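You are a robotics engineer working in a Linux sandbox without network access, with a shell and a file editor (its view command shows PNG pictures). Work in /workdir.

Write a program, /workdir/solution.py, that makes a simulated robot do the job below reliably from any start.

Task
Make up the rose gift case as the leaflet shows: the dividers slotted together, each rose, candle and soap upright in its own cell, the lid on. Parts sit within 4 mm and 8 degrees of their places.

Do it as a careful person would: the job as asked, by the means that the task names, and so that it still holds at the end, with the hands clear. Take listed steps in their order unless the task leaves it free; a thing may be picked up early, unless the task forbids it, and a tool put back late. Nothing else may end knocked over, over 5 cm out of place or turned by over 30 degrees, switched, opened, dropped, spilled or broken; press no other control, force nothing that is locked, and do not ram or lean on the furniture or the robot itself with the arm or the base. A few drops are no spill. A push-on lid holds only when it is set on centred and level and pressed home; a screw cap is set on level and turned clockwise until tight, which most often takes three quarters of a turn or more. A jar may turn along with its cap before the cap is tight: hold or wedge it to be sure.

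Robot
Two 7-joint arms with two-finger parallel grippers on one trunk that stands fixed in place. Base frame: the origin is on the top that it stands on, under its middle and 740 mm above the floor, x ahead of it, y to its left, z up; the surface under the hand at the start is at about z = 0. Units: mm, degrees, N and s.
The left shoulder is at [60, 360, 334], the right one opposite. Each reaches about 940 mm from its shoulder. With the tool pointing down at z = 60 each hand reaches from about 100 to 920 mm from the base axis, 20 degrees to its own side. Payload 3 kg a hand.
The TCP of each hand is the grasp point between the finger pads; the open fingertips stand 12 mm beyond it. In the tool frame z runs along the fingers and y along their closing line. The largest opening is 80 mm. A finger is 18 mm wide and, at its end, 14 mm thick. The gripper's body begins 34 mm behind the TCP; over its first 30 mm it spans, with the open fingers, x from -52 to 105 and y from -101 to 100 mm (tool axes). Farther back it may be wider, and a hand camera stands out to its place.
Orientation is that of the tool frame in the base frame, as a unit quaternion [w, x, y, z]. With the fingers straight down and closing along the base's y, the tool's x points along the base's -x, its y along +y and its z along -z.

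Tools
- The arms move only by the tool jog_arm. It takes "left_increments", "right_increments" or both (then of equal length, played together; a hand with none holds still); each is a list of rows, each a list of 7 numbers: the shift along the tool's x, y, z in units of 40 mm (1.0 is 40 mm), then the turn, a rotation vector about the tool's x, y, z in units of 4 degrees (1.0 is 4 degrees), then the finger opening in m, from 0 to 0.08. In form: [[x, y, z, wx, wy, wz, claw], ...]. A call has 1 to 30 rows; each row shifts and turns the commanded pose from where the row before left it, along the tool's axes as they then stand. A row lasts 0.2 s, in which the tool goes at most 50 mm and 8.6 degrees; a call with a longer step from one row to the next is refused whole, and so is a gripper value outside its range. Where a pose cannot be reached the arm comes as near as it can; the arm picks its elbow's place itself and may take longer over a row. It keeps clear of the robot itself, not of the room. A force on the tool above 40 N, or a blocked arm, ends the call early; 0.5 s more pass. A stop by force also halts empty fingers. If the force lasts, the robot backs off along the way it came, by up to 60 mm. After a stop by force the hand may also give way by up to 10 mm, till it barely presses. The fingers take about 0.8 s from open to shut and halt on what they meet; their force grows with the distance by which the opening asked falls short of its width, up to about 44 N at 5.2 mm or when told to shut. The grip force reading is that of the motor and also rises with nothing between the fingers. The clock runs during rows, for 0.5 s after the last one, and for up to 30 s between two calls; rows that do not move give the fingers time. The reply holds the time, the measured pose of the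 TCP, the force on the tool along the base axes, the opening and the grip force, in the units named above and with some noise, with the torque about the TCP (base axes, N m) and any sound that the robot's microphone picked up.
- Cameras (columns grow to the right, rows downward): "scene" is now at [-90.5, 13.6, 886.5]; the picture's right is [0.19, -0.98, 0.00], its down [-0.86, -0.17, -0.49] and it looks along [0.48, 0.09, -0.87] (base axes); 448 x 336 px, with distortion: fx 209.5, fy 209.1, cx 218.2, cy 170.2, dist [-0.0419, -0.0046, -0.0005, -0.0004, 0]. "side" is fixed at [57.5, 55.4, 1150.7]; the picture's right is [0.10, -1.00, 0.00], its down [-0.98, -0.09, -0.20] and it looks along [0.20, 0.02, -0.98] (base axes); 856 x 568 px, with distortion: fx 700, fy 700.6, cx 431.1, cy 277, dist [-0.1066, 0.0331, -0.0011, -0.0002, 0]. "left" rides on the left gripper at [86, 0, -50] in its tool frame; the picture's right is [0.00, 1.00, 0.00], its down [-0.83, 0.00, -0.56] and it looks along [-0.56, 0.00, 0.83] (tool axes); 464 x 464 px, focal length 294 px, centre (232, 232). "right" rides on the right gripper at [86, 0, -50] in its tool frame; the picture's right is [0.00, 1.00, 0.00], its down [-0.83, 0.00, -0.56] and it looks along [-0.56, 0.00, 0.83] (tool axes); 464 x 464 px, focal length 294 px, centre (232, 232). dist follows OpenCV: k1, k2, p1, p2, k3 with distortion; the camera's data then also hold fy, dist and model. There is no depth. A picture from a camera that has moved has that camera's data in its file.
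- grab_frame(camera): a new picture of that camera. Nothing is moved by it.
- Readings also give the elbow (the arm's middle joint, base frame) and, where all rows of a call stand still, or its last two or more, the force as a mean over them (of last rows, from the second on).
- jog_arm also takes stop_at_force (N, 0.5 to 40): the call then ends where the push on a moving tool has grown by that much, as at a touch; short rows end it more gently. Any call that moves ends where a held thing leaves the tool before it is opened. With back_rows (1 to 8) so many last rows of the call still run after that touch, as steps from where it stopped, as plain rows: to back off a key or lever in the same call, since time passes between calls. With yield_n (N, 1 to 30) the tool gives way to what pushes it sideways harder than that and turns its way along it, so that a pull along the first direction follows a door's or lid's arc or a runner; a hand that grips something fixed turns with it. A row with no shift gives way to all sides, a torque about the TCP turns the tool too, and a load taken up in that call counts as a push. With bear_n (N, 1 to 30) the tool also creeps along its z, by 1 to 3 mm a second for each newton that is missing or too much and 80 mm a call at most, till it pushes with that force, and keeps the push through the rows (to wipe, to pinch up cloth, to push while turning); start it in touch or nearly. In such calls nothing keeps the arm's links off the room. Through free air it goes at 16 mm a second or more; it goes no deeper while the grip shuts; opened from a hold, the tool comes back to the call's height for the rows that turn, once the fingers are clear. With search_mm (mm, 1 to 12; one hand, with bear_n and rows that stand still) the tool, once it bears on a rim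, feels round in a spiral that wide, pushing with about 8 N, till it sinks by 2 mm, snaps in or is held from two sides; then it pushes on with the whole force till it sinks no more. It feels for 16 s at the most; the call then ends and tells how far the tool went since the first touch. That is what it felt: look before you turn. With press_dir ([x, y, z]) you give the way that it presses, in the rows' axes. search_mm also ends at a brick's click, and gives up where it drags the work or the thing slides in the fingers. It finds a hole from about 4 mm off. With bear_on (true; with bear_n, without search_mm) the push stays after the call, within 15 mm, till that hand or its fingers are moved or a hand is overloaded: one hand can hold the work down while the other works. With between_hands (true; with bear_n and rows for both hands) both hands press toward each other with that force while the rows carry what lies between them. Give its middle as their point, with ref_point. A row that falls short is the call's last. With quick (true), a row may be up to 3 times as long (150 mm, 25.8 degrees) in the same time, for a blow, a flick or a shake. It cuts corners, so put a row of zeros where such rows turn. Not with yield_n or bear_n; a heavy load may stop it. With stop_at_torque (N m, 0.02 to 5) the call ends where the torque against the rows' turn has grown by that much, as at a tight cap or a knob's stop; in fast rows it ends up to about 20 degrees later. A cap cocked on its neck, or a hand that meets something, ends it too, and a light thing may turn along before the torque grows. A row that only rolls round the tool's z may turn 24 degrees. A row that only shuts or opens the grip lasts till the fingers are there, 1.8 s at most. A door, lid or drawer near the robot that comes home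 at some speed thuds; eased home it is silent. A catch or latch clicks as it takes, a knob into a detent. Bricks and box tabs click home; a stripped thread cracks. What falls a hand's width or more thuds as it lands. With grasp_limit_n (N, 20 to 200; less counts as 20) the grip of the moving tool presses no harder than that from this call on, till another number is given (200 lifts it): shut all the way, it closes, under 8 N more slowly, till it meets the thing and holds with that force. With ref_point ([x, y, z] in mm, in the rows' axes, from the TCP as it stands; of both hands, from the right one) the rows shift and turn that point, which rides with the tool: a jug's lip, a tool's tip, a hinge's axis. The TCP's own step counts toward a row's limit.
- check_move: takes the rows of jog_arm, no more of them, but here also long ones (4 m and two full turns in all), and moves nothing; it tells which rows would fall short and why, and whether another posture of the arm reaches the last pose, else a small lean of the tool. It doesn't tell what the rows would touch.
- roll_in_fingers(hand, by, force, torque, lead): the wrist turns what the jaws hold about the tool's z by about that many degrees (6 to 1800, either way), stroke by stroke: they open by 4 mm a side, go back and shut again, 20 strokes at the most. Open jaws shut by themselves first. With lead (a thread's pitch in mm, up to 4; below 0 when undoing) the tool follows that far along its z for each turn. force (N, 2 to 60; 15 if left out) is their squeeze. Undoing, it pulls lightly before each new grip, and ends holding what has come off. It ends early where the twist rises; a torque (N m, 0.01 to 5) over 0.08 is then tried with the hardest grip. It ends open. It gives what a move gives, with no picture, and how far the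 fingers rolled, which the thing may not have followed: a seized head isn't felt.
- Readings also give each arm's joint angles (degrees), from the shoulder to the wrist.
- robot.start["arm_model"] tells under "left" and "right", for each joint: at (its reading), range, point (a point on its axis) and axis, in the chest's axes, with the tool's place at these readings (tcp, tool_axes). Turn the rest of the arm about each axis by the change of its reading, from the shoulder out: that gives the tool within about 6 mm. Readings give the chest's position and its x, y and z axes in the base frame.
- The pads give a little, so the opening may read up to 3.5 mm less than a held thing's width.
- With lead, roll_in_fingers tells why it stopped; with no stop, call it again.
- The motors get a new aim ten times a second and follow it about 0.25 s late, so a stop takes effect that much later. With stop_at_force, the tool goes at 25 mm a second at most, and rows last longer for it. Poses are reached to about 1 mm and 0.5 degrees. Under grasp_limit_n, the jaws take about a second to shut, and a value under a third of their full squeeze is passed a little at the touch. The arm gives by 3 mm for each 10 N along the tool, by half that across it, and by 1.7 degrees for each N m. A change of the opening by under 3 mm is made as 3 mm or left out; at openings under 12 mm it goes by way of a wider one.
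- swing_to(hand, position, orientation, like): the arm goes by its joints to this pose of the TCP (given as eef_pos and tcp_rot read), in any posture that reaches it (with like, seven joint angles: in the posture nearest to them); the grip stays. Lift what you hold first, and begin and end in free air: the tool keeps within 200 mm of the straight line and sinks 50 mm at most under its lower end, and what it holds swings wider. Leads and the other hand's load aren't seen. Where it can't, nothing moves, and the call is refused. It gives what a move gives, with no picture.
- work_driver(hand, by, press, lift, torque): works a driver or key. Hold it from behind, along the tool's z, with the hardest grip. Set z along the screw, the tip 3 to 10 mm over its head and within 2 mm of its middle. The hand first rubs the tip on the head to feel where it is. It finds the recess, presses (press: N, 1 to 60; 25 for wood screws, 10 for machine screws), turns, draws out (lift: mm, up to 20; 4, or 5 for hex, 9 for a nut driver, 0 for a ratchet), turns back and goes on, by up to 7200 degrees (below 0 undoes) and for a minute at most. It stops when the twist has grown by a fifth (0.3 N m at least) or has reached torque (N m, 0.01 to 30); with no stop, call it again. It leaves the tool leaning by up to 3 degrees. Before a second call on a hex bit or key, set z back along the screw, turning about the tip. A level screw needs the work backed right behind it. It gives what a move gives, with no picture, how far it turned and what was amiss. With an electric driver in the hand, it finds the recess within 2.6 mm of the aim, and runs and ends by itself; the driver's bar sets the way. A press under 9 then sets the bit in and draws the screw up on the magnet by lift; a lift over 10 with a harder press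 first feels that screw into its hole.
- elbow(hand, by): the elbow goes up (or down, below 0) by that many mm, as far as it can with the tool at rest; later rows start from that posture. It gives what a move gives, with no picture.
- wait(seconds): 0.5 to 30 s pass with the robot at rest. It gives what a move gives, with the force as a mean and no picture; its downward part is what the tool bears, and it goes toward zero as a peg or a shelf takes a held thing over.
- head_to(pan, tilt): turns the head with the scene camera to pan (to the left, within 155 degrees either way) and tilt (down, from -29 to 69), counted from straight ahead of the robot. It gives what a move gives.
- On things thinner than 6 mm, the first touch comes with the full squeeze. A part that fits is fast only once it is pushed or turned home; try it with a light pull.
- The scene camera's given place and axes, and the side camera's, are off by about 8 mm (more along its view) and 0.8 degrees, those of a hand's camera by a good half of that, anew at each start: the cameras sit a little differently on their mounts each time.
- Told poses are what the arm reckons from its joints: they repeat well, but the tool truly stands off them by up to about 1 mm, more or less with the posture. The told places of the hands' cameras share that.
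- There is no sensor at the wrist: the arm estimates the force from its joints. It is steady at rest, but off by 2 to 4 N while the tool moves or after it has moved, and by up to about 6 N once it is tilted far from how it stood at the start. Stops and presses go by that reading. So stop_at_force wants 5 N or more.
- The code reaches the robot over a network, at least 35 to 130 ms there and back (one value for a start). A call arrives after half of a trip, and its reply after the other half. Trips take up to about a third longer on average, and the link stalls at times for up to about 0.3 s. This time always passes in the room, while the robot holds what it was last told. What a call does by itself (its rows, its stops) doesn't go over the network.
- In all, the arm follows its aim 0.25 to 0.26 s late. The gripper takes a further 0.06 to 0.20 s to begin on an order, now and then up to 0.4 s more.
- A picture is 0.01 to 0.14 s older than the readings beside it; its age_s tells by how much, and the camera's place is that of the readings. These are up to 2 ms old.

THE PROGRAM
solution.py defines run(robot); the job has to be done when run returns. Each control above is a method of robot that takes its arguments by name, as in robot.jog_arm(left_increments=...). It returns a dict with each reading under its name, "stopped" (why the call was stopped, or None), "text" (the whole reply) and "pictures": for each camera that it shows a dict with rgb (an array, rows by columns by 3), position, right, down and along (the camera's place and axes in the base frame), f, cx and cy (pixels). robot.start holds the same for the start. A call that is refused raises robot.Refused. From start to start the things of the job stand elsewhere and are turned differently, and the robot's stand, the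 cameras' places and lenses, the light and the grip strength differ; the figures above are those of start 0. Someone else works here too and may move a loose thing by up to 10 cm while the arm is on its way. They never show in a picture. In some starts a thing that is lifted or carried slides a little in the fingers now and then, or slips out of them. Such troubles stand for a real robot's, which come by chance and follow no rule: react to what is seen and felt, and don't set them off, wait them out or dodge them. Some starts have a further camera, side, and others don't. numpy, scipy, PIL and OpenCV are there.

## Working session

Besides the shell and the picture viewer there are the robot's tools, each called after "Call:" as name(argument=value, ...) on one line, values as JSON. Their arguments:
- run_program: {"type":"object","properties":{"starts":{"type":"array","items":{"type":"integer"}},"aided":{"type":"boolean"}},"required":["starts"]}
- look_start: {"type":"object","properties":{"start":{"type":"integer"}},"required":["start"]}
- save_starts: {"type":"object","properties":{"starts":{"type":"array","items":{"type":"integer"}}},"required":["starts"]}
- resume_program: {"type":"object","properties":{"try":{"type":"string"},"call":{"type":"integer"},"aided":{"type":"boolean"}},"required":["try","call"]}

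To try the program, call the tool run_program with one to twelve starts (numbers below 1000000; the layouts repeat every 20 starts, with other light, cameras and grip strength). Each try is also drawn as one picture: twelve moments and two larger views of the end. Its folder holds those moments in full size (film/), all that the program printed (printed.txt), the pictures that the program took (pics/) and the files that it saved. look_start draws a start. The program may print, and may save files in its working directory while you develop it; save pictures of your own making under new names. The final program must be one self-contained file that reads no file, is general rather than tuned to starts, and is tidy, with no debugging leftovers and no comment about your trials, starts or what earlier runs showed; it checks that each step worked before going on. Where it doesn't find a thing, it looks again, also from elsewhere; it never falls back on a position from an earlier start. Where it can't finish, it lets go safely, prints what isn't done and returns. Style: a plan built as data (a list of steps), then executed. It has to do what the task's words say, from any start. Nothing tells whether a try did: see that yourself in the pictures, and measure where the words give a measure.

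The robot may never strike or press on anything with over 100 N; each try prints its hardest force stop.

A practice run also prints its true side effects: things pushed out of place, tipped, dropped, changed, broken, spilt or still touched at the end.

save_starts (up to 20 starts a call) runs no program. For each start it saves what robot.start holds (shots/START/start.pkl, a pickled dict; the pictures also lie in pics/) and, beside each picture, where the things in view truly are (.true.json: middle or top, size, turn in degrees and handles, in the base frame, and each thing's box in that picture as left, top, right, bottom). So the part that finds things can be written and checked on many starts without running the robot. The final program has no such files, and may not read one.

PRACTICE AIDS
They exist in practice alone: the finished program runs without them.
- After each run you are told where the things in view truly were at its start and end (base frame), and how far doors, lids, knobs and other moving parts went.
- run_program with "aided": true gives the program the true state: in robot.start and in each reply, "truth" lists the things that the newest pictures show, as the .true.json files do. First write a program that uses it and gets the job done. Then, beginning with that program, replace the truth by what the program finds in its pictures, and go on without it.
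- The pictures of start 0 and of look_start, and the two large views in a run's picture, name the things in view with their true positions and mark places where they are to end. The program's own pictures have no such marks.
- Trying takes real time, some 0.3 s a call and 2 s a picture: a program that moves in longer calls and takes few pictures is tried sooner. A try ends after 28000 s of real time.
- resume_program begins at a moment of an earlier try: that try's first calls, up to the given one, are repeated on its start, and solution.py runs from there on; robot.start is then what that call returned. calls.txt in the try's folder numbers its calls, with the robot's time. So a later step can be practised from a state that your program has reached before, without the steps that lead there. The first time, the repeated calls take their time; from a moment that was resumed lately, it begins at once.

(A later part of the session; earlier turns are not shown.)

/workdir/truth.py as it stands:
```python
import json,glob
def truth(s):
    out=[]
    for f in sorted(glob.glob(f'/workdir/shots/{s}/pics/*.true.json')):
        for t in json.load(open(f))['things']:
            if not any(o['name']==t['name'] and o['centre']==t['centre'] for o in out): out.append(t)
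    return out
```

```bash
cd /workdir; python3 -c "
from truth import *
for s in range(20):
    T=truth(s)
    print(s, ' | '.join(f\"{t['name'].split()[-1][:2]} {[int(x) for x in t['centre']]}\"+(f\" T{t['tilt']} y{t['yaw']}\" if t['tilt'] else '') for t in sorted(T,key=lambda t:t['name']) if t['name'] in('round soap','votive candle','rose bloom')))
import pickle
for s in range(20):
    d=pickle.load(open(f'shots/{s}/start.pkl','rb'))
    print(s,d['left_eef_pos'],d['right_eef_pos'],d['head pan, tilt'],d['chest position'],{k:(v['rgb'].shape[:2],round(v['f'])) for k,v in d['pictures'].items()}, d['pictures']['scene']['position'])
print([t for t in truth(11) if 'board' in t['name']])
"
```

```text
0 bl [285, -278, 29] | bl [384, -99, 29] | bl [410, -184, 29] | bl [385, -310, 29] | bl [510, -308, 18] T78 y123.0 | so [457, -111, 27] | so [478, -176, 27] | ca [316, -112, 28] | ca [308, -190, 28]
1 bl [322, -293, 29] | bl [538, -321, 18] T78 y89.0 | bl [478, -211, 29] | bl [281, -71, 18] T78 y1.0 | bl [436, -385, 18] T78 y178.0 | so [469, -100, 24] T21 y111.0 | so [401, -288, 27] | ca [327, -154, 28] | ca [327, -232, 28]
2 bl [278, -479, 18] T78 y-180.0 | bl [403, -252, 29] | bl [403, -330, 29] | bl [403, -408, 29] | bl [492, -406, 29] | so [485, -262, 27] | so [476, -330, 27] | ca [319, -194, 24] T16 y-40.0 | ca [339, -316, 28]
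3 bl [306, -500, 29] | bl [392, -314, 29] | bl [393, -392, 29] | bl [394, -470, 29] | bl [467, -469, 29] | so [458, -333, 27] | so [466, -391, 27] | ca [296, -312, 28] | ca [320, -393, 28]
4 bl [310, -356, 29] | bl [354, -204, 29] | bl [302, -269, 29] | bl [382, -395, 29] | bl [450, -422, 29] | so [453, -246, 27] | so [524, -410, 23] T17 y20.0 | ca [291, -193, 25] T19 y-172.0 | ca [371, -258, 28]
5 bl [393, -534, 29] | bl [403, -352, 29] | bl [421, -408, 29] | bl [480, -590, 18] T78 y-176.0 | bl [482, -489, 29] | so [486, -365, 27] | so [476, -430, 27] | ca [330, -352, 28] | ca [333, -417, 28]
6 bl [343, -321, 29] | bl [401, -149, 29] | bl [426, -243, 29] | bl [399, -305, 29] | bl [477, -340, 29] | so [472, -108, 27] | so [502, -247, 27] | ca [328, -148, 28] | ca [305, -227, 28]
7 bl [310, -346, 29] | bl [398, -204, 29] | bl [394, -268, 29] | bl [383, -399, 29] | bl [466, -346, 29] | so [484, -176, 27] | so [469, -284, 27] | ca [317, -170, 28] | ca [311, -259, 28]
8 bl [292, -448, 29] | bl [399, -187, 22] T61 y67.0 | bl [386, -313, 29] | bl [381, -434, 29] | bl [484, -421, 29] | so [456, -254, 27] | so [456, -332, 27] | ca [315, -186, 24] T69 y-23.0 | ca [310, -331, 28]
9 bl [282, -391, 29] | bl [347, -218, 29] | bl [342, -325, 29] | bl [397, -398, 29] | bl [498, -419, 18] T78 y-113.0 | so [438, -144, 23] T16 y134.0 | so [449, -300, 27] | ca [231, -145, 24] T17 y-150.0 | ca [260, -261, 28]
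10 bl [313, -286, 29] | bl [391, -149, 29] | bl [392, -227, 29] | bl [479, -315, 29] | bl [309, -215, 29] | so [464, -111, 27] | so [465, -206, 27] | ca [293, -71, 19] T90 y179.0 | ca [280, -362, 25] T19 y10.0
11 bl [325, -399, 29] | bl [378, -180, 29] | bl [409, -263, 29] | bl [387, -363, 29] | bl [460, -363, 29] | so [458, -207, 27] | so [502, -282, 25] T24 y-108.0 | ca [297, -185, 28] | ca [316, -303, 28]
12 bl [337, -394, 29] | bl [403, -252, 29] | bl [403, -330, 29] | bl [403, -408, 29] | bl [482, -432, 29] | so [491, -212, 27] | so [499, -358, 27] | ca [330, -252, 28] | ca [330, -330, 28]
13 bl [280, -372, 29] | bl [329, -134, 18] T78 y-174.0 | bl [339, -271, 29] | bl [355, -440, 18] T78 y1.0 | bl [346, -348, 29] | so [414, -206, 27] | so [464, -283, 24] T22 y-91.0 | ca [269, -217, 28] | ca [260, -297, 28]
14 bl [334, -386, 18] T78 y158.0 | bl [345, -106, 29] | bl [409, -242, 29] | bl [408, -320, 29] | bl [502, -243, 29] | so [432, -114, 27] | so [454, -189, 27] | ca [292, -155, 28] | ca [343, -257, 28]
15 bl [325, -437, 29] | bl [387, -254, 29] | bl [389, -363, 29] | bl [387, -441, 29] | bl [460, -442, 29] | so [470, -248, 27] | so [462, -364, 27] | ca [325, -246, 28] | ca [316, -361, 28]
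16 bl [334, -318, 29] | bl [387, -119, 29] | bl [433, -195, 29] | bl [439, -289, 29] | bl [514, -378, 18] T78 y-132.0 | so [475, -97, 24] T20 y146.0 | so [496, -229, 27] | ca [327, -150, 28] | ca [328, -240, 28]
17 bl [341, -332, 29] | bl [403, -152, 29] | bl [403, -230, 29] | bl [488, -294, 29] | bl [470, -383, 18] T78 y-1.0 | so [492, -141, 27] | so [497, -221, 27] | ca [419, -94, 24] T16 y6.0 | ca [330, -230, 28]
18 bl [289, -298, 29] | bl [400, -75, 18] T78 y-9.0 | bl [380, -233, 29] | bl [361, -388, 18] T78 y171.0 | bl [447, -316, 29] | so [471, -129, 27] | so [468, -243, 27] | ca [326, -132, 28] | ca [310, -209, 28]
19 bl [314, -318, 29] | bl [403, -152, 29] | bl [403, -230, 29] | bl [403, -308, 29] | bl [549, -338, 18] T78 y-41.0 | so [494, -141, 27] | so [485, -240, 27] | ca [342, -142, 28] | ca [345, -231, 28]
0 [546.0, 260.9, 250.0] [578.9, -233.4, 243.0] [11.0, 60.8] [-0.1, 0.0, 333.9] {'scene': ((336, 448), 210), 'right': ((464, 464), 294), 'left': ((464, 464), 294), 'side': ((568, 856), 700)} [-90.5  13.6 886.5]
1 [521.0, 205.7, 256.4] [522.4, -339.8, 292.6] [9.6, 60.7] [0.1, -0.0, 334.1] {'scene': ((336, 448), 222), 'right': ((464, 464), 294), 'left': ((464, 464), 294), 'side': ((568, 856), 700)} [-90.   11.7 886.6]
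2 [615.4, 72.1, 259.5] [433.8, -337.1, 335.5] [-0.2, 63.2] [-0.0, 0.0, 333.8] {'scene': ((336, 448), 217), 'right': ((464, 464), 294), 'left': ((464, 464), 294), 'side': ((568, 856), 700)} [-9.250e+01 -2.000e-01  8.836e+02]
3 [484.6, -24.9, 300.6] [422.4, -552.0, 323.8] [-0.7, 63.9] [-0.0, -0.2, 334.1] {'scene': ((336, 448), 214), 'right': ((464, 464), 294), 'left': ((464, 464), 294), 'side': ((568, 856), 517)} [-93.4  -0.9 882.7]
4 [574.1, 110.0, 277.8] [478.0, -433.2, 340.5] [5.3, 63.0] [-0.1, 0.3, 333.9] {'scene': ((336, 448), 243), 'right': ((464, 464), 294), 'left': ((464, 464), 294), 'side': ((568, 856), 700)} [-92.4   6.2 883.8]
5 [598.1, -78.8, 293.9] [336.1, -398.0, 320.5] [-9.2, 62.1] [0.1, 0.0, 334.2] {'scene': ((336, 448), 251), 'right': ((464, 464), 294), 'left': ((464, 464), 294), 'side': ((568, 856), 637)} [-91.8 -11.1 884.9]
6 [538.9, 102.7, 304.8] [494.6, -263.5, 336.1] [9.4, 60.3] [0.1, 0.0, 334.0] {'scene': ((336, 448), 211), 'right': ((464, 464), 294), 'left': ((464, 464), 294), 'side': ((568, 856), 700)} [-89.4  11.6 887.2]
7 [552.0, 91.6, 328.8] [495.6, -451.2, 338.4] [-0.7, 62.1] [-0.0, -0.1, 333.9] {'scene': ((336, 448), 242), 'right': ((464, 464), 294), 'left': ((464, 464), 294), 'side': ((568, 856), 577)} [-9.08e+01 -8.00e-01  8.85e+02]
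8 [536.3, 33.8, 344.4] [386.9, -461.9, 310.7] [-4.2, 62.3] [0.1, 0.0, 333.9] {'scene': ((336, 448), 228), 'right': ((464, 464), 294), 'left': ((464, 464), 294), 'side': ((568, 856), 700)} [-91.3  -5.1 884.7]
9 [549.2, 108.1, 266.1] [436.2, -370.0, 305.9] [1.3, 62.6] [-0.0, -0.0, 334.1] {'scene': ((336, 448), 252), 'right': ((464, 464), 294), 'left': ((464, 464), 294), 'side': ((568, 856), 700)} [-91.5   1.5 884.4]
10 [584.0, 94.2, 260.1] [505.4, -285.1, 305.3] [4.1, 62.6] [0.1, -0.1, 334.1] {'scene': ((336, 448), 246), 'right': ((464, 464), 294), 'left': ((464, 464), 294), 'side': ((568, 856), 700)} [-91.7   4.8 884.3]
11 [562.4, 130.2, 329.8] [458.2, -307.3, 247.2] [-0.9, 62.2] [0.1, -0.3, 333.9] {'scene': ((336, 448), 219), 'right': ((464, 464), 294), 'left': ((464, 464), 294), 'side': ((568, 856), 700)} [-91.1  -1.1 884.8]
12 [559.5, -3.3, 313.1] [465.5, -484.3, 302.0] [-0.7, 63.9] [-0.1, 0.2, 334.2] {'scene': ((336, 448), 208), 'right': ((464, 464), 294), 'left': ((464, 464), 294), 'side': ((568, 856), 700)} [-93.3  -0.9 882.8]
13 [485.2, 9.8, 253.2] [573.3, -360.2, 253.2] [5.8, 64.4] [0.1, -0.1, 334.0] {'scene': ((336, 448), 210), 'right': ((464, 464), 294), 'left': ((464, 464), 294), 'side': ((568, 856), 700)} [-94.3   6.8 882.2]
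14 [581.1, 185.4, 342.9] [555.1, -237.6, 267.3] [3.4, 60.4] [0.1, -0.2, 334.1] {'scene': ((336, 448), 245), 'right': ((464, 464), 294), 'left': ((464, 464), 294), 'side': ((568, 856), 700)} [-88.8   4.2 887. ]
15 [484.9, -11.7, 254.3] [430.3, -358.1, 349.2] [3.6, 61.3] [0.0, 0.0, 333.9] {'scene': ((336, 448), 236), 'right': ((464, 464), 294), 'left': ((464, 464), 294), 'side': ((568, 856), 700)} [-89.9   4.4 885.9]
16 [654.9, 132.8, 294.2] [504.3, -300.6, 242.9] [10.0, 68.8] [-0.0, -0.2, 334.0] {'scene': ((336, 448), 236), 'right': ((464, 464), 294), 'left': ((464, 464), 294), 'side': ((568, 856), 632)} [-101.2   10.4  877.4]
17 [545.0, 128.7, 271.4] [580.4, -294.5, 339.5] [8.3, 62.0] [-0.1, -0.1, 333.7] {'scene': ((336, 448), 213), 'right': ((464, 464), 294), 'left': ((464, 464), 294), 'side': ((568, 856), 700)} [-91.4  10.  885.1]
18 [636.6, 158.5, 297.6] [509.0, -248.1, 338.5] [4.7, 64.3] [0.0, -0.2, 334.0] {'scene': ((336, 448), 255), 'right': ((464, 464), 294), 'left': ((464, 464), 294), 'side': ((568, 856), 700)} [-94.2   5.4 882.3]
19 [581.9, 228.2, 322.5] [553.7, -200.4, 312.1] [8.9, 61.0] [-0.0, -0.0, 333.8] {'scene': ((336, 448), 220), 'right': ((464, 464), 294), 'left': ((464, 464), 294), 'side': ((568, 856), 700)} [-90.3  10.9 886.2]
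[{'name': 'gift case trimmings board', 'centre': [343.0, -286.0, 9.0], 'size': [240.0, 300.0, 17.0], 'yaw': -89.0, 'tilt': 0, 'foot_top_z': [0.0, 17.0]}]
```

Call:
look_start(start=8)

```text
time_s: 0.0
left_eef_pos: [536.3, 33.8, 344.4]
left_tcp_rot: [0.0, -0.001, 1.0, 0.0]
left_force: [0.0, 0.0, 0.0]
left_ft_torque: [0.0, 0.0, 0.0]
left_width: 80.0
left_grip_force: 0.1
left_joint angles: [30.2, 4.6, 4.4, 110.9, -0.4, 64.5, 34.7]
left_elbow: [148.9, 301.1, 642.1]
right_eef_pos: [386.9, -461.9, 310.7]
right_tcp_rot: [0.0, -0.002, 1.0, -0.001]
right_force: [0.0, 0.0, 0.0]
right_ft_torque: [0.0, 0.0, 0.0]
right_width: 80.0
right_grip_force: 0.0
right_joint angles: [-19.0, -36.1, 1.6, 156.1, 1.0, 60.0, -18.4]
right_elbow: [-52.0, -319.0, 637.9]
chest position: [0.1, 0.0, 333.9]
chest axes: [[1.0, 0.0004, 0.0], [-0.0004, 1.0, 0.0], [0.0, 0.0, 1.0]]
head pan, tilt: [-4.2, 62.3]
pictures: runs/002_start8/pics/000_scene.png, runs/002_start8/pics/000_right.png, runs/002_start8/pics/000_left.png, runs/002_start8/pics/000_side.png
```

View /workdir/runs/002_start8/pics/000_side.png

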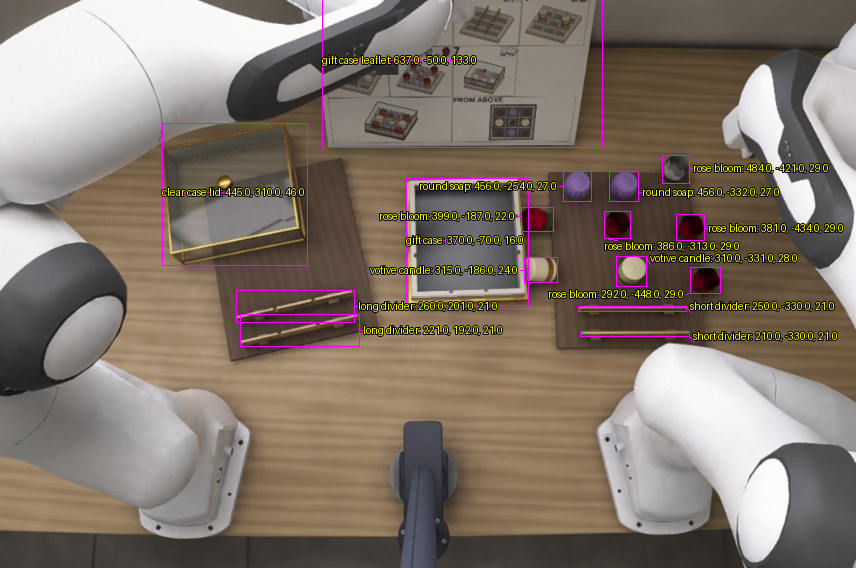

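```bash
cd /workdir; python3 -c "
import cv2,numpy as np
ims=[cv2.imread(f'shots/{i}/pics/000_left.png') for i in (1,2,4,7,11,14,16,18,19)]
cv2.imwrite('v/a.png',np.vstack([np.hstack([cv2.rotate(i,cv2.ROTATE_180) for i in ims[r*3:r*3+3]]) for r in range(3)]))
"; ls -R runs
```

```text
runs:
002_start8

runs/002_start8:
pics

runs/002_start8/pics:
000_left.json
000_left.png
000_right.json
000_right.png
000_scene.json
000_scene.png
000_side.json
000_side.png
```

View /workdir/v/a.png

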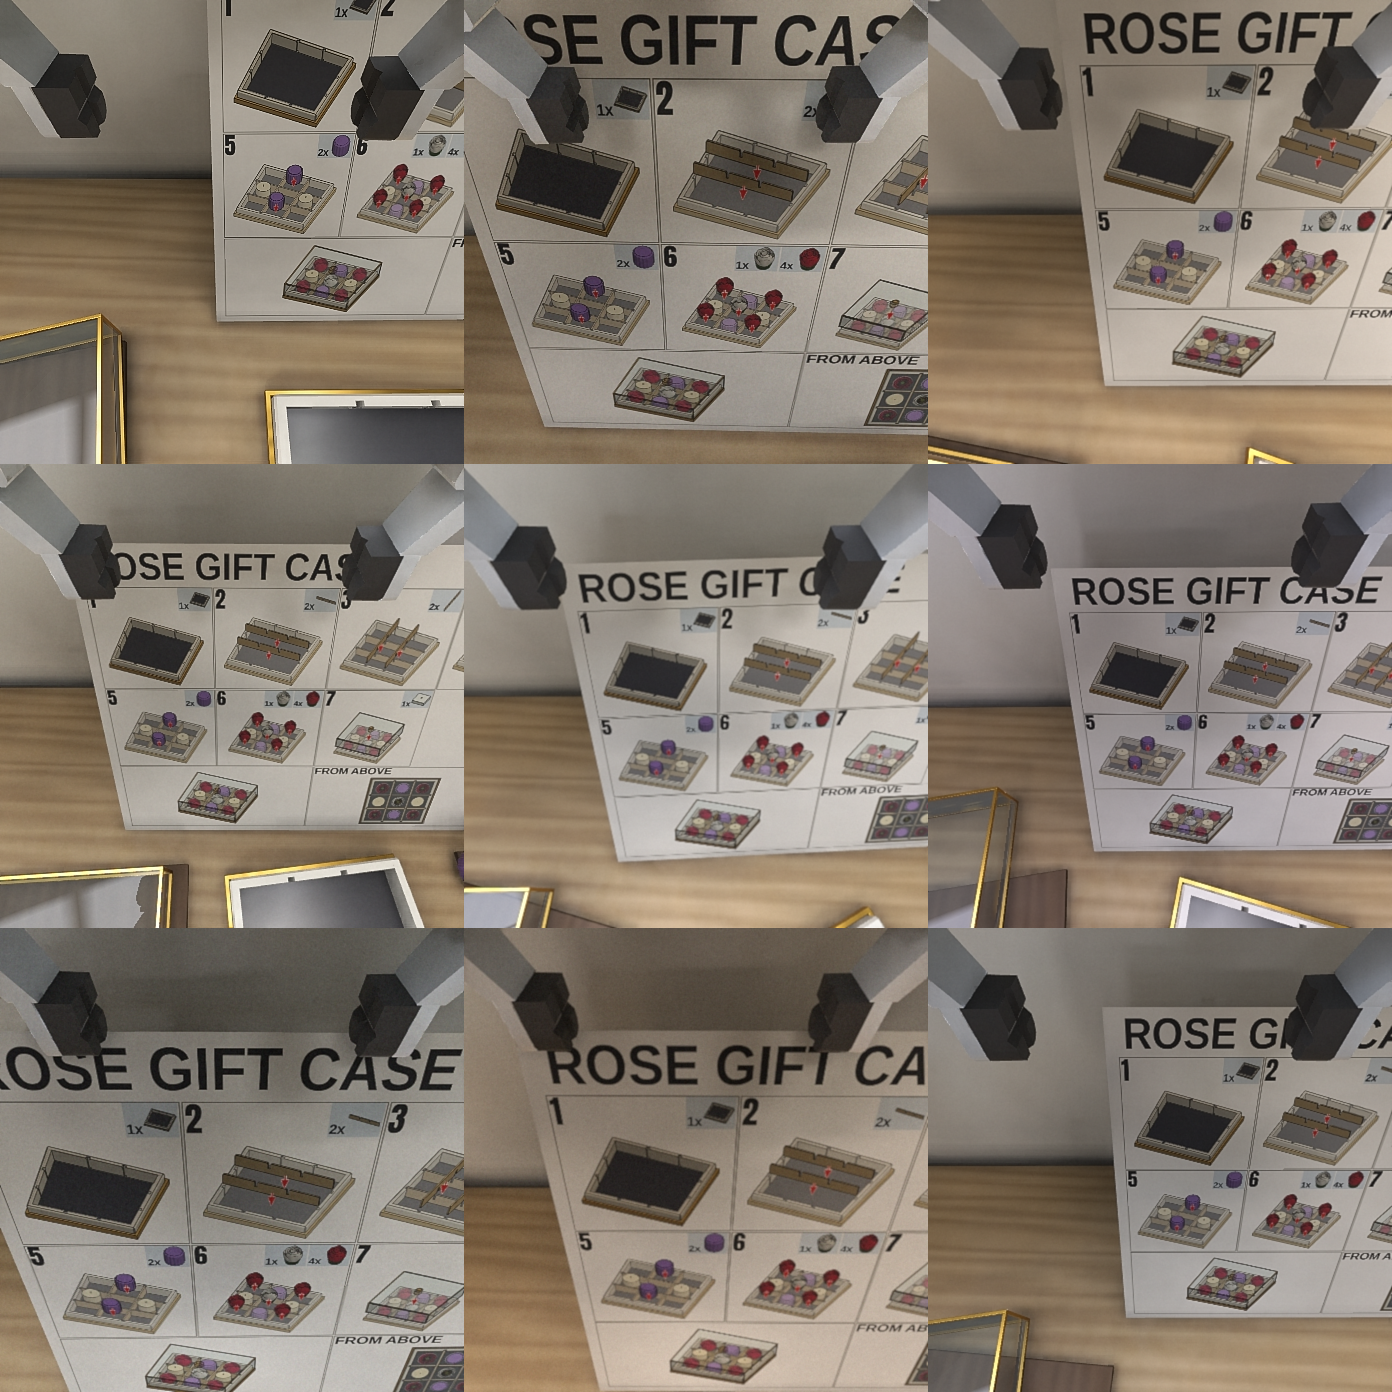

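```bash
cd /workdir; cat > lib0.py <<'E'
import numpy as np, cv2, time, pickle
from scipy.spatial.transform import Rotation as Rot
def quat2R(q): return Rot.from_quat([q[1],q[2],q[3],q[0]]).as_matrix()
def R2quat(R):
    q=Rot.from_matrix(R).as_quat(); return [float(q[3]),float(q[0]),float(q[1]),float(q[2])]
R0=np.diag([-1.,1,-1])
def Rz(a): return Rot.from_euler('z',a,degrees=True).as_matrix()
def Ry(a): return Rot.from_euler('y',a,degrees=True).as_matrix()
def Rx(a): return Rot.from_euler('x',a,degrees=True).as_matrix()
def down(yaw=0,pitch=0): return Rz(yaw)@R0@Ry(pitch)
class Arm:
    def __init__(s,robot,h):
        s.r=robot; s.h=h; s.upd(robot.start); s.claw=min(0.08,robot.start[h+'_width']/1000)
    def upd(s,o):
        s.o=o; s.p=np.array(o[s.h+'_eef_pos'],float); s.R=quat2R(o[s.h+'_tcp_rot'])
    def rows(s,p,R,step=40,turn=8):
        d=np.array(p,float)-s.p; w=Rot.from_matrix(s.R.T@R).as_rotvec()
        n=max(1,int(np.ceil(max(np.linalg.norm(d)/step,np.degrees(np.linalg.norm(w))/turn))))
        out=[];Rc=s.R.copy()
        for i in range(n):
            out.append(list(Rc.T@d/n/40)+list(np.degrees(w)/n/4)+[s.claw])
            Rc=Rc@Rot.from_rotvec(w/n).as_matrix()
        return [[float(x) for x in r] for r in out]
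    def go(s,p=None,R=None,claw=None,step=40,turn=8,**k):
        if claw is not None: s.claw=claw/1000
        p=s.p if p is None else p; R=s.R if R is None else R
        rows=s.rows(p,R,step,turn)
        for i in range(0,len(rows),30):
            o=s.r.jog_arm(**{s.h+'_increments':rows[i:i+30]},**k); s.upd(o)
            if o['stopped']: break
        e=np.degrees(np.linalg.norm(Rot.from_matrix(s.R.T@R).as_rotvec()))
        print(s.h,'t',o['time_s'],'to',np.round(p,1),'err',np.round(s.p-p,1),round(e,2),'F',o[s.h+'_force'],'w',o[s.h+'_width'],o[s.h+'_grip_force'],'q',o[s.h+'_joint angles'],o['stopped'],list(o.get('pictures',{})))
        return o
    def look_from(s,c,yaw,elev):
        """camera at c looking along azimuth yaw, elev degrees below horizontal"""
        R=down(yaw,elev-55.7)
        return np.array(c)-R@np.array([86,0,-50.]),R
    def pic(s): return s.r.grab_frame(camera=s.h)
E
cat > e1.py <<'E'
def run(robot):
    L=Arm(robot,'left');Rr=Arm(robot,'right')
    T={}
    for t in robot.start['truth']: T.setdefault(t['name'],[]).append(t)
    print([k for k in dir(robot) if not k.startswith('_')])
    c=np.array(T['gift case'][0]['centre'],float)
    o=L.go([400,300,330],down(0))
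    print(o['text'])
    o=Rr.go([400,-300,330],down(0))
    o=robot.grab_frame(camera='scene'); print(o['text'])
    o=L.go(*L.look_from([c[0],c[1],280],0,90)); L.pic()
    o=L.go(*L.look_from([c[0]-40,c[1],160],0,75)); L.pic()
    o=L.go(*L.look_from([c[0]-40,c[1]+50,130],0,55)); L.pic()
    o=L.go(*L.look_from([c[0]-60,c[1],260],0,30)); L.pic()
    d=np.array(T['long divider'][0]['centre'],float)
    o=L.go(*L.look_from([d[0]-100,d[1],260],0,60)); L.pic()
    o=L.go(*L.look_from([d[0]-100,d[1],130],0,50)); L.pic()
    o=L.go(*L.look_from([d[0]-100,d[1],260],0,60))
    d=np.array(T['clear case lid'][0]['centre'],float)
    o=L.go(*L.look_from([d[0]-150,d[1],230],0,45)); L.pic()
    o=L.go(*L.look_from([d[0],d[1],330],0,90)); L.pic()
    d=np.array(T['short divider'][0]['centre'],float)
    o=Rr.go(*L.look_from([d[0]-100,d[1],260],0,60)); Rr.pic()
    o=Rr.go(*L.look_from([d[0]-100,d[1],130],0,50)); Rr.pic()
    o=Rr.go(*L.look_from([d[0],d[1],150],0,45)); Rr.pic()
    o=Rr.go(*L.look_from([d[0]+100,d[1],150],0,45)); Rr.pic()
    o=Rr.go(*L.look_from([d[0]+160,d[1],300],0,90)); Rr.pic()
    o=Rr.go(*L.look_from([d[0]+150,d[1]-60,130],0,45)); Rr.pic()
    o=Rr.go(*L.look_from([d[0]+50,d[1]-60,130],0,45)); Rr.pic()
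E
cat lib0.py e1.py > solution.py
```

```text
(no output)
```

Call:
run_program(starts=[1], aided=true)

```text
start 1: the program ran to its end; ended at 30 s after 34 calls; force stops 0; side effects: none; picture: runs/003_start1/film.png
truly, at the start (base frame, mm): gift case middle [378.0, 69.0, 16.0], turned -89.0 degrees; long divider middle [216.0, 367.0, 21.0], turned -78.0 degrees; short divider middle [227.0, -233.0, 21.0], turned -90.0 degrees; long divider middle [256.0, 375.0, 21.0], turned -78.0 degrees; short divider middle [267.0, -232.0, 21.0], turned -90.0 degrees; votive candle middle [327.0, -154.0, 28.0], turned -90.0 degrees; votive candle middle [327.0, -232.0, 28.0], turned -90.0 degrees; rose bloom middle [322.0, -293.0, 29.0], turned 83.0 degrees; rose bloom middle [538.0, -321.0, 18.0], turned 89.0 degrees; rose bloom middle [478.0, -211.0, 29.0], turned -105.0 degrees; rose bloom middle [281.0, -71.0, 18.0], turned 1.0 degrees; round soap middle [469.0, -100.0, 24.0], turned 111.0 degrees; round soap middle [401.0, -288.0, 27.0], turned -1.0 degrees; rose bloom middle [436.0, -385.0, 18.0], turned 178.0 degrees; clear case lid middle [405.0, 388.0, 48.0], turned -76.0 degrees; gift case leaflet middle [633.0, 10.0, 133.0], turned -89.0 degrees
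truly, at the end (base frame, mm): gift case middle [378.0, 69.0, 16.0], turned -89.0 degrees; long divider middle [216.0, 367.0, 21.0], turned -78.0 degrees; short divider middle [227.0, -233.0, 21.0], turned -90.0 degrees; long divider middle [256.0, 375.0, 21.0], turned -78.0 degrees; short divider middle [267.0, -232.0, 21.0], turned -90.0 degrees; votive candle middle [327.0, -154.0, 28.0], turned -90.0 degrees; votive candle middle [327.0, -232.0, 28.0], turned -90.0 degrees; rose bloom middle [322.0, -293.0, 29.0], turned 83.0 degrees; rose bloom middle [538.0, -321.0, 18.0], turned 89.0 degrees; rose bloom middle [478.0, -211.0, 29.0], turned -105.0 degrees; rose bloom middle [281.0, -71.0, 18.0], turned 1.0 degrees; round soap middle [469.0, -100.0, 24.0], turned 111.0 degrees; round soap middle [401.0, -288.0, 27.0], turned -1.0 degrees; rose bloom middle [436.0, -385.0, 18.0], turned 178.0 degrees; clear case lid middle [405.0, 388.0, 48.0], turned -76.0 degrees; gift case trimmings board middle [357.0, -232.0, 9.0], turned -90.0 degrees
.6] w 80.0 0.0 q [5.5, -37.1, 4.3, 153.8, 2.8, 63.0, 7.6] None []
taken
left t 5.5 to [420.9  69.  190.2] err [-0.3 -0.6 -0.2] 0.29 F [2.6, 1.7, -1.7] w 80.0 0.1 q [8.8, 15.1, 24.3, 121.6, 12.5, 74.3, 27.1] None []
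left t 6.8 to [402.6  69.   84.4] err [0.4 0.9 0.3] 0.38 F [2.7, 1.0, -0.3] w 80.0 0.0 q [13.5, 18.9, 22.8, 135.7, 6.0, 42.9, 31.3] None []
left t 8.2 to [424.6 119.   81.1] err [-0.1  0.2 -0.4] 0.4 F [1.9, 0.0, 1.0] w 80.0 0.1 q [18.1, 12.6, 13.4, 149.5, -10.8, 17.6, 41.5] None []
left t 10.1 to [417.2  69.  252.2] err [ 0.   0.3 -0. ] 0.29 F [3.3, 0.5, 0.3] w 80.0 0.1 q [23.6, -14.8, 17.2, 153.3, -31.5, 24.4, 68.1] None []
left t 12.6 to [198.  367.  203.7] err [ 106.1 -144.3   23.3] 14.4 F [1.7, 0.3, -1.1] w 80.0 0.1 q [78.1, -72.4, -56.0, 173.8, -64.6, 73.0, 75.4] None []
left t 13.6 to [206.5 367.   88.8] err [  97.7 -144.2  138.1] 4.4 F [1.2, 0.6, -0.6] w 80.0 0.1 q [78.1, -72.3, -56.0, 173.7, -64.6, 73.0, 75.4] None []
left t 14.6 to [198.  367.  203.7] err [ 106.2 -144.2   23.2] 14.4 F [1.2, 0.7, -0.6] w 80.0 0.1 q [78.1, -72.3, -56.0, 173.7, -64.6, 73.0, 75.4] None []
left t 15.4 to [348.8 388.  196.8] err [ -45.1 -164.4   30.1] 0.61 F [1.5, 2.0, -0.4] w 80.0 0.1 q [78.4, -73.2, -56.5, 173.8, -65.1, 73.9, 75.6] None []
left t 17.4 to [447.9 388.  240.2] err [-0.2  0.9 -0. ] 0.43 F [2.0, 1.1, -0.8] w 80.0 0.1 q [94.6, -62.8, -84.1, 125.3, -42.3, 105.9, 39.9] None []
right t 20.0 to [ 209.  -233.   203.7] err [ 38.  -14.2  25.3] 0.76 F [-1.1, -0.2, -1.1] w 80.0 0.0 q [-24.7, -95.9, 60.4, 174.0, 59.9, 102.1, -19.8] None []
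right t 21.0 to [ 217.5 -233.    88.8] err [ 29.9 -12.5 137. ] 9.25 F [-0.6, 0.2, -0.4] w 80.0 0.0 q [-26.2, -98.5, 62.2, 173.7, 61.9, 104.8, -21.0] None []
right t 22.0 to [ 320.8 -233.   116.8] err [-66.5 -10.5 101. ] 13.34 F [-1.9, -0.2, -1.6] w 80.0 0.1 q [-26.5, -98.8, 65.2, 173.7, 65.0, 103.7, -21.0] None []
right t 23.6 to [ 420.8 -233.   116.8] err [-46.7  -3.2  28.4] 4.16 F [-1.4, -0.1, -0.8] w 80.0 0.1 q [-44.9, -69.3, 85.8, 163.7, 83.4, 65.6, -28.9] None []
right t 26.0 to [ 429.9 -233.   210.2] err [-0.4 -1.   0.1] 0.45 F [-0.5, 0.5, -3.1] w 80.0 0.0 q [-82.6, -45.8, 90.5, 129.0, 40.7, 95.4, -19.9] None []
right t 28.0 to [ 470.8 -293.    96.8] err [ 0.2  0.9 -0.3] 0.45 F [-1.0, 0.7, -0.4] w 80.0 0.0 q [-78.2, -50.9, 102.6, 150.7, 88.3, 43.4, -47.1] None []
right t 29.3 to [ 370.8 -293.    96.8] err [-0.3 -0.4 -0. ] 0.24 F [-0.9, -0.7, -1.0] w 80.0 0.0 q [-55.7, -46.9, 95.8, 167.1, 94.2, 38.7, -45.6] None []
```

```bash
cd /workdir; ls runs/003_start1 runs/003_start1/pics; head -50 runs/003_start1/printed.txt; cat runs/003_start1/calls.txt | cut -c1-200 | head -12; python3 -c "
import cv2,numpy as np,glob
fs=[f for f in sorted(glob.glob('runs/003_start1/pics/*.png')) if '000' not in f and 'scene' not in f]
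print(fs)
ims=[cv2.imread(f) for f in fs]
ims+= [np.zeros_like(ims[0])]*(16-len(ims))
cv2.imwrite('v/a.png',np.vstack([np.hstack([cv2.rotate(i,cv2.ROTATE_180) for i in ims[r*4:r*4+4]]) for r in range(4)]))
"
```

```text
runs/003_start1:
calls.txt
film
film.png
pics
printed.txt
solution.py

runs/003_start1/pics:
000_left.json
000_left.png
000_right.json
000_right.png
000_scene.json
000_scene.png
000_side.json
000_side.png
003_scene.json
003_scene.png
005_left.json
005_left.png
007_left.json
007_left.png
009_left.json
009_left.png
012_left.json
012_left.png
014_left.json
014_left.png
016_left.json
016_left.png
020_left.json
020_left.png
022_left.json
022_left.png
024_right.json
024_right.png
027_right.json
027_right.png
029_right.json
029_right.png
031_right.json
031_right.png
034_right.json
034_right.png
036_right.json
036_right.png
038_right.json
038_right.png
['Refused', 'start']
left t 1.8 to [400 300 330] err [-0.6 -0.3 -0.3] 0.2 F [1.5, 1.2, 0.2] w 80.0 0.1 q [-0.9, -37.4, 10.2, 153.6, 7.0, 63.5, 4.2] None []
time_s: 1.8
left_eef_pos: [399.4, 299.7, 329.7]
left_tcp_rot: [0.001, -0.001, 1.0, -0.001]
left_force: [1.5, 1.2, 0.2]
left_ft_torque: [0.08, -0.01, 0.1]
left_width: 80.0
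left_grip_force: 0.1
left_joint angles: [-0.9, -37.4, 10.2, 153.6, 7.0, 63.5, 4.2]
left_elbow: [-66.9, 342.8, 633.9]
right_eef_pos: [522.3, -339.7, 292.6]
right_tcp_rot: [0.0, -0.001, 1.0, 0.0]
right_force: [-0.2, 0.9, -0.2]
right_ft_torque: [-0.1, -0.02, 0.03]
right_width: 80.0
right_grip_force: 0.1
right_joint angles: [2.0, -11.8, 0.4, 138.1, 0.1, 53.7, 2.3]
right_elbow: [76.0, -359.0, 660.0]
left joints allow a turn about the tool's z of: [270.0, -160.0]
chest position: [0.0, -0.0, 334.1]
chest axes: [[1.0, 0.0001, 0.0], [-0.0001, 1.0, 0.0], [0.0, 0.0, 1.0]]
head pan, tilt: [9.6, 60.7]
right t 3.2 to [ 400 -300  330] err [-0.9  0.3 -0.1] 0.34 F [-1.0, -2.0, -0.6] w 80.0 0.0 q [5.5, -37.1, 4.3, 153.8, 2.8, 63.0, 7.6] None []
taken
left t 5.5 to [420.9  69.  190.2] err [-0.3 -0.6 -0.2] 0.29 F [2.6, 1.7, -1.7] w 80.0 0.1 q [8.8, 15.1, 24.3, 121.6, 12.5, 74.3, 27.1] None []
left t 6.8 to [402.6  69.   84.4] err [0.4 0.9 0.3] 0.38 F [2.7, 1.0, -0.3] w 80.0 0.0 q [13.5, 18.9, 22.8, 135.7, 6.0, 42.9, 31.3] None []
left t 8.2 to [424.6 119.   81.1] err [-0.1  0.2 -0.4] 0.4 F [1.9, 0.0, 1.0] w 80.0 0.1 q [18.1, 12.6, 13.4, 149.5, -10.8, 17.6, 41.5] None []
left t 10.1 to [417.2  69.  252.2] err [ 0.   0.3 -0. ] 0.29 F [3.3, 0.5, 0.3] w 80.0 0.1 q [23.6, -14.8, 17.2, 153.3, -31.5, 24.4, 68.1] None []
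left t 12.6 to [198.  367.  203.7] err [ 106.1 -144.3   23.3] 14.4 F [1.7, 0.3, -1.1] w 80.0 0.1 q [78.1, -72.4, -56.0, 173.8, -64.6, 73.0, 75.4] None []
left t 13.6 to [206.5 367.   88.8] err [  97.7 -144.2  138.1] 4.4 F [1.2, 0.6, -0.6] w 80.0 0.1 q [78.1, -72.3, -56.0, 173.7, -64.6, 73.0, 75.4] None []
left t 14.6 to [198.  367.  203.7] err [ 106.2 -144.2   23.2] 14.4 F [1.2, 0.7, -0.6] w 80.0 0.1 q [78.1, -72.3, -56.0, 173.7, -64.6, 73.0, 75.4] None []
left t 15.4 to [348.8 388.  196.8] err [ -45.1 -164.4   30.1] 0.61 F [1.5, 2.0, -0.4] w 80.0 0.1 q [78.4, -73.2, -56.5, 173.8, -65.1, 73.9, 75.6] None []
left t 17.4 to [447.9 388.  240.2] err [-0.2  0.9 -0. ] 0.43 F [2.0, 1.1, -0.8] w 80.0 0.1 q [94.6, -62.8, -84.1, 125.3, -42.3, 105.9, 39.9] None []
right t 20.0 to [ 209.  -233.   203.7] err [ 38.  -14.2  25.3] 0.76 F [-1.1, -0.2, -1.1] w 80.0 0.0 q [-24.7, -95.9, 60.4, 174.0, 59.9, 102.1, -19.8] None []
right t 21.0 to [ 217.5 -233.    88.8] err [ 29.9 -12.5 137. ] 9.25 F [-0.6, 0.2, -0.4] w 80.0 0.0 q [-26.2, -98.5, 62.2, 173.7, 61.9, 104.8, -21.0] None []
right t 22.0 to [ 320.8 -233.   116.8] err [-66.5 -10.5 101. ] 13.34 F [-1.9, -0.2, -1.6] w 80.0 0.1 q [-26.5, -98.8, 65.2, 173.7, 65.0, 103.7, -21.0] None []
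right t 23.6 to [ 420.8 -233.   116.8] err [-46.7  -3.2  28.4] 4.16 F [-1.4, -0.1, -0.8] w 80.0 0.1 q [-44.9, -69.3, 85.8, 163.7, 83.4, 65.6, -28.9] None []
right t 26.0 to [ 429.9 -233.   210.2] err [-0.4 -1.   0.1] 0.45 F [-0.5, 0.5, -3.1] w 80.0 0.0 q [-82.6, -45.8, 90.5, 129.0, 40.7, 95.4, -19.9] None []
right t 28.0 to [ 470.8 -293.    96.8] err [ 0.2  0.9 -0.3] 0.45 F [-1.0, 0.7, -0.4] w 80.0 0.0 q [-78.2, -50.9, 102.6, 150.7, 88.3, 43.4, -47.1] None []
right t 29.3 to [ 370.8 -293.    96.8] err [-0.3 -0.4 -0. ] 0.24 F [-0.9, -0.7, -1.0] w 80.0 0.0 q [-55.7, -46.9, 95.8, 167.1, 94.2, 38.7, -45.6] None []
1 1.8 s jog_arm
2 3.2 s jog_arm
3 3.4 s grab_frame
4 5.5 s jog_arm
5 5.6 s grab_frame
6 6.8 s jog_arm
7 7.0 s grab_frame
8 8.2 s jog_arm
9 8.4 s grab_frame
10 10.1 s jog_arm
11 10.2 s grab_frame
12 12.6 s jog_arm
['runs/003_start1/pics/005_left.png', 'runs/003_start1/pics/007_left.png', 'runs/003_start1/pics/009_left.png', 'runs/003_start1/pics/012_left.png', 'runs/003_start1/pics/014_left.png', 'runs/003_start1/pics/016_left.png', 'runs/003_start1/pics/020_left.png', 'runs/003_start1/pics/022_left.png', 'runs/003_start1/pics/024_right.png', 'runs/003_start1/pics/027_right.png', 'runs/003_start1/pics/029_right.png', 'runs/003_start1/pics/031_right.png', 'runs/003_start1/pics/034_right.png', 'runs/003_start1/pics/036_right.png', 'runs/003_start1/pics/038_right.png']
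```

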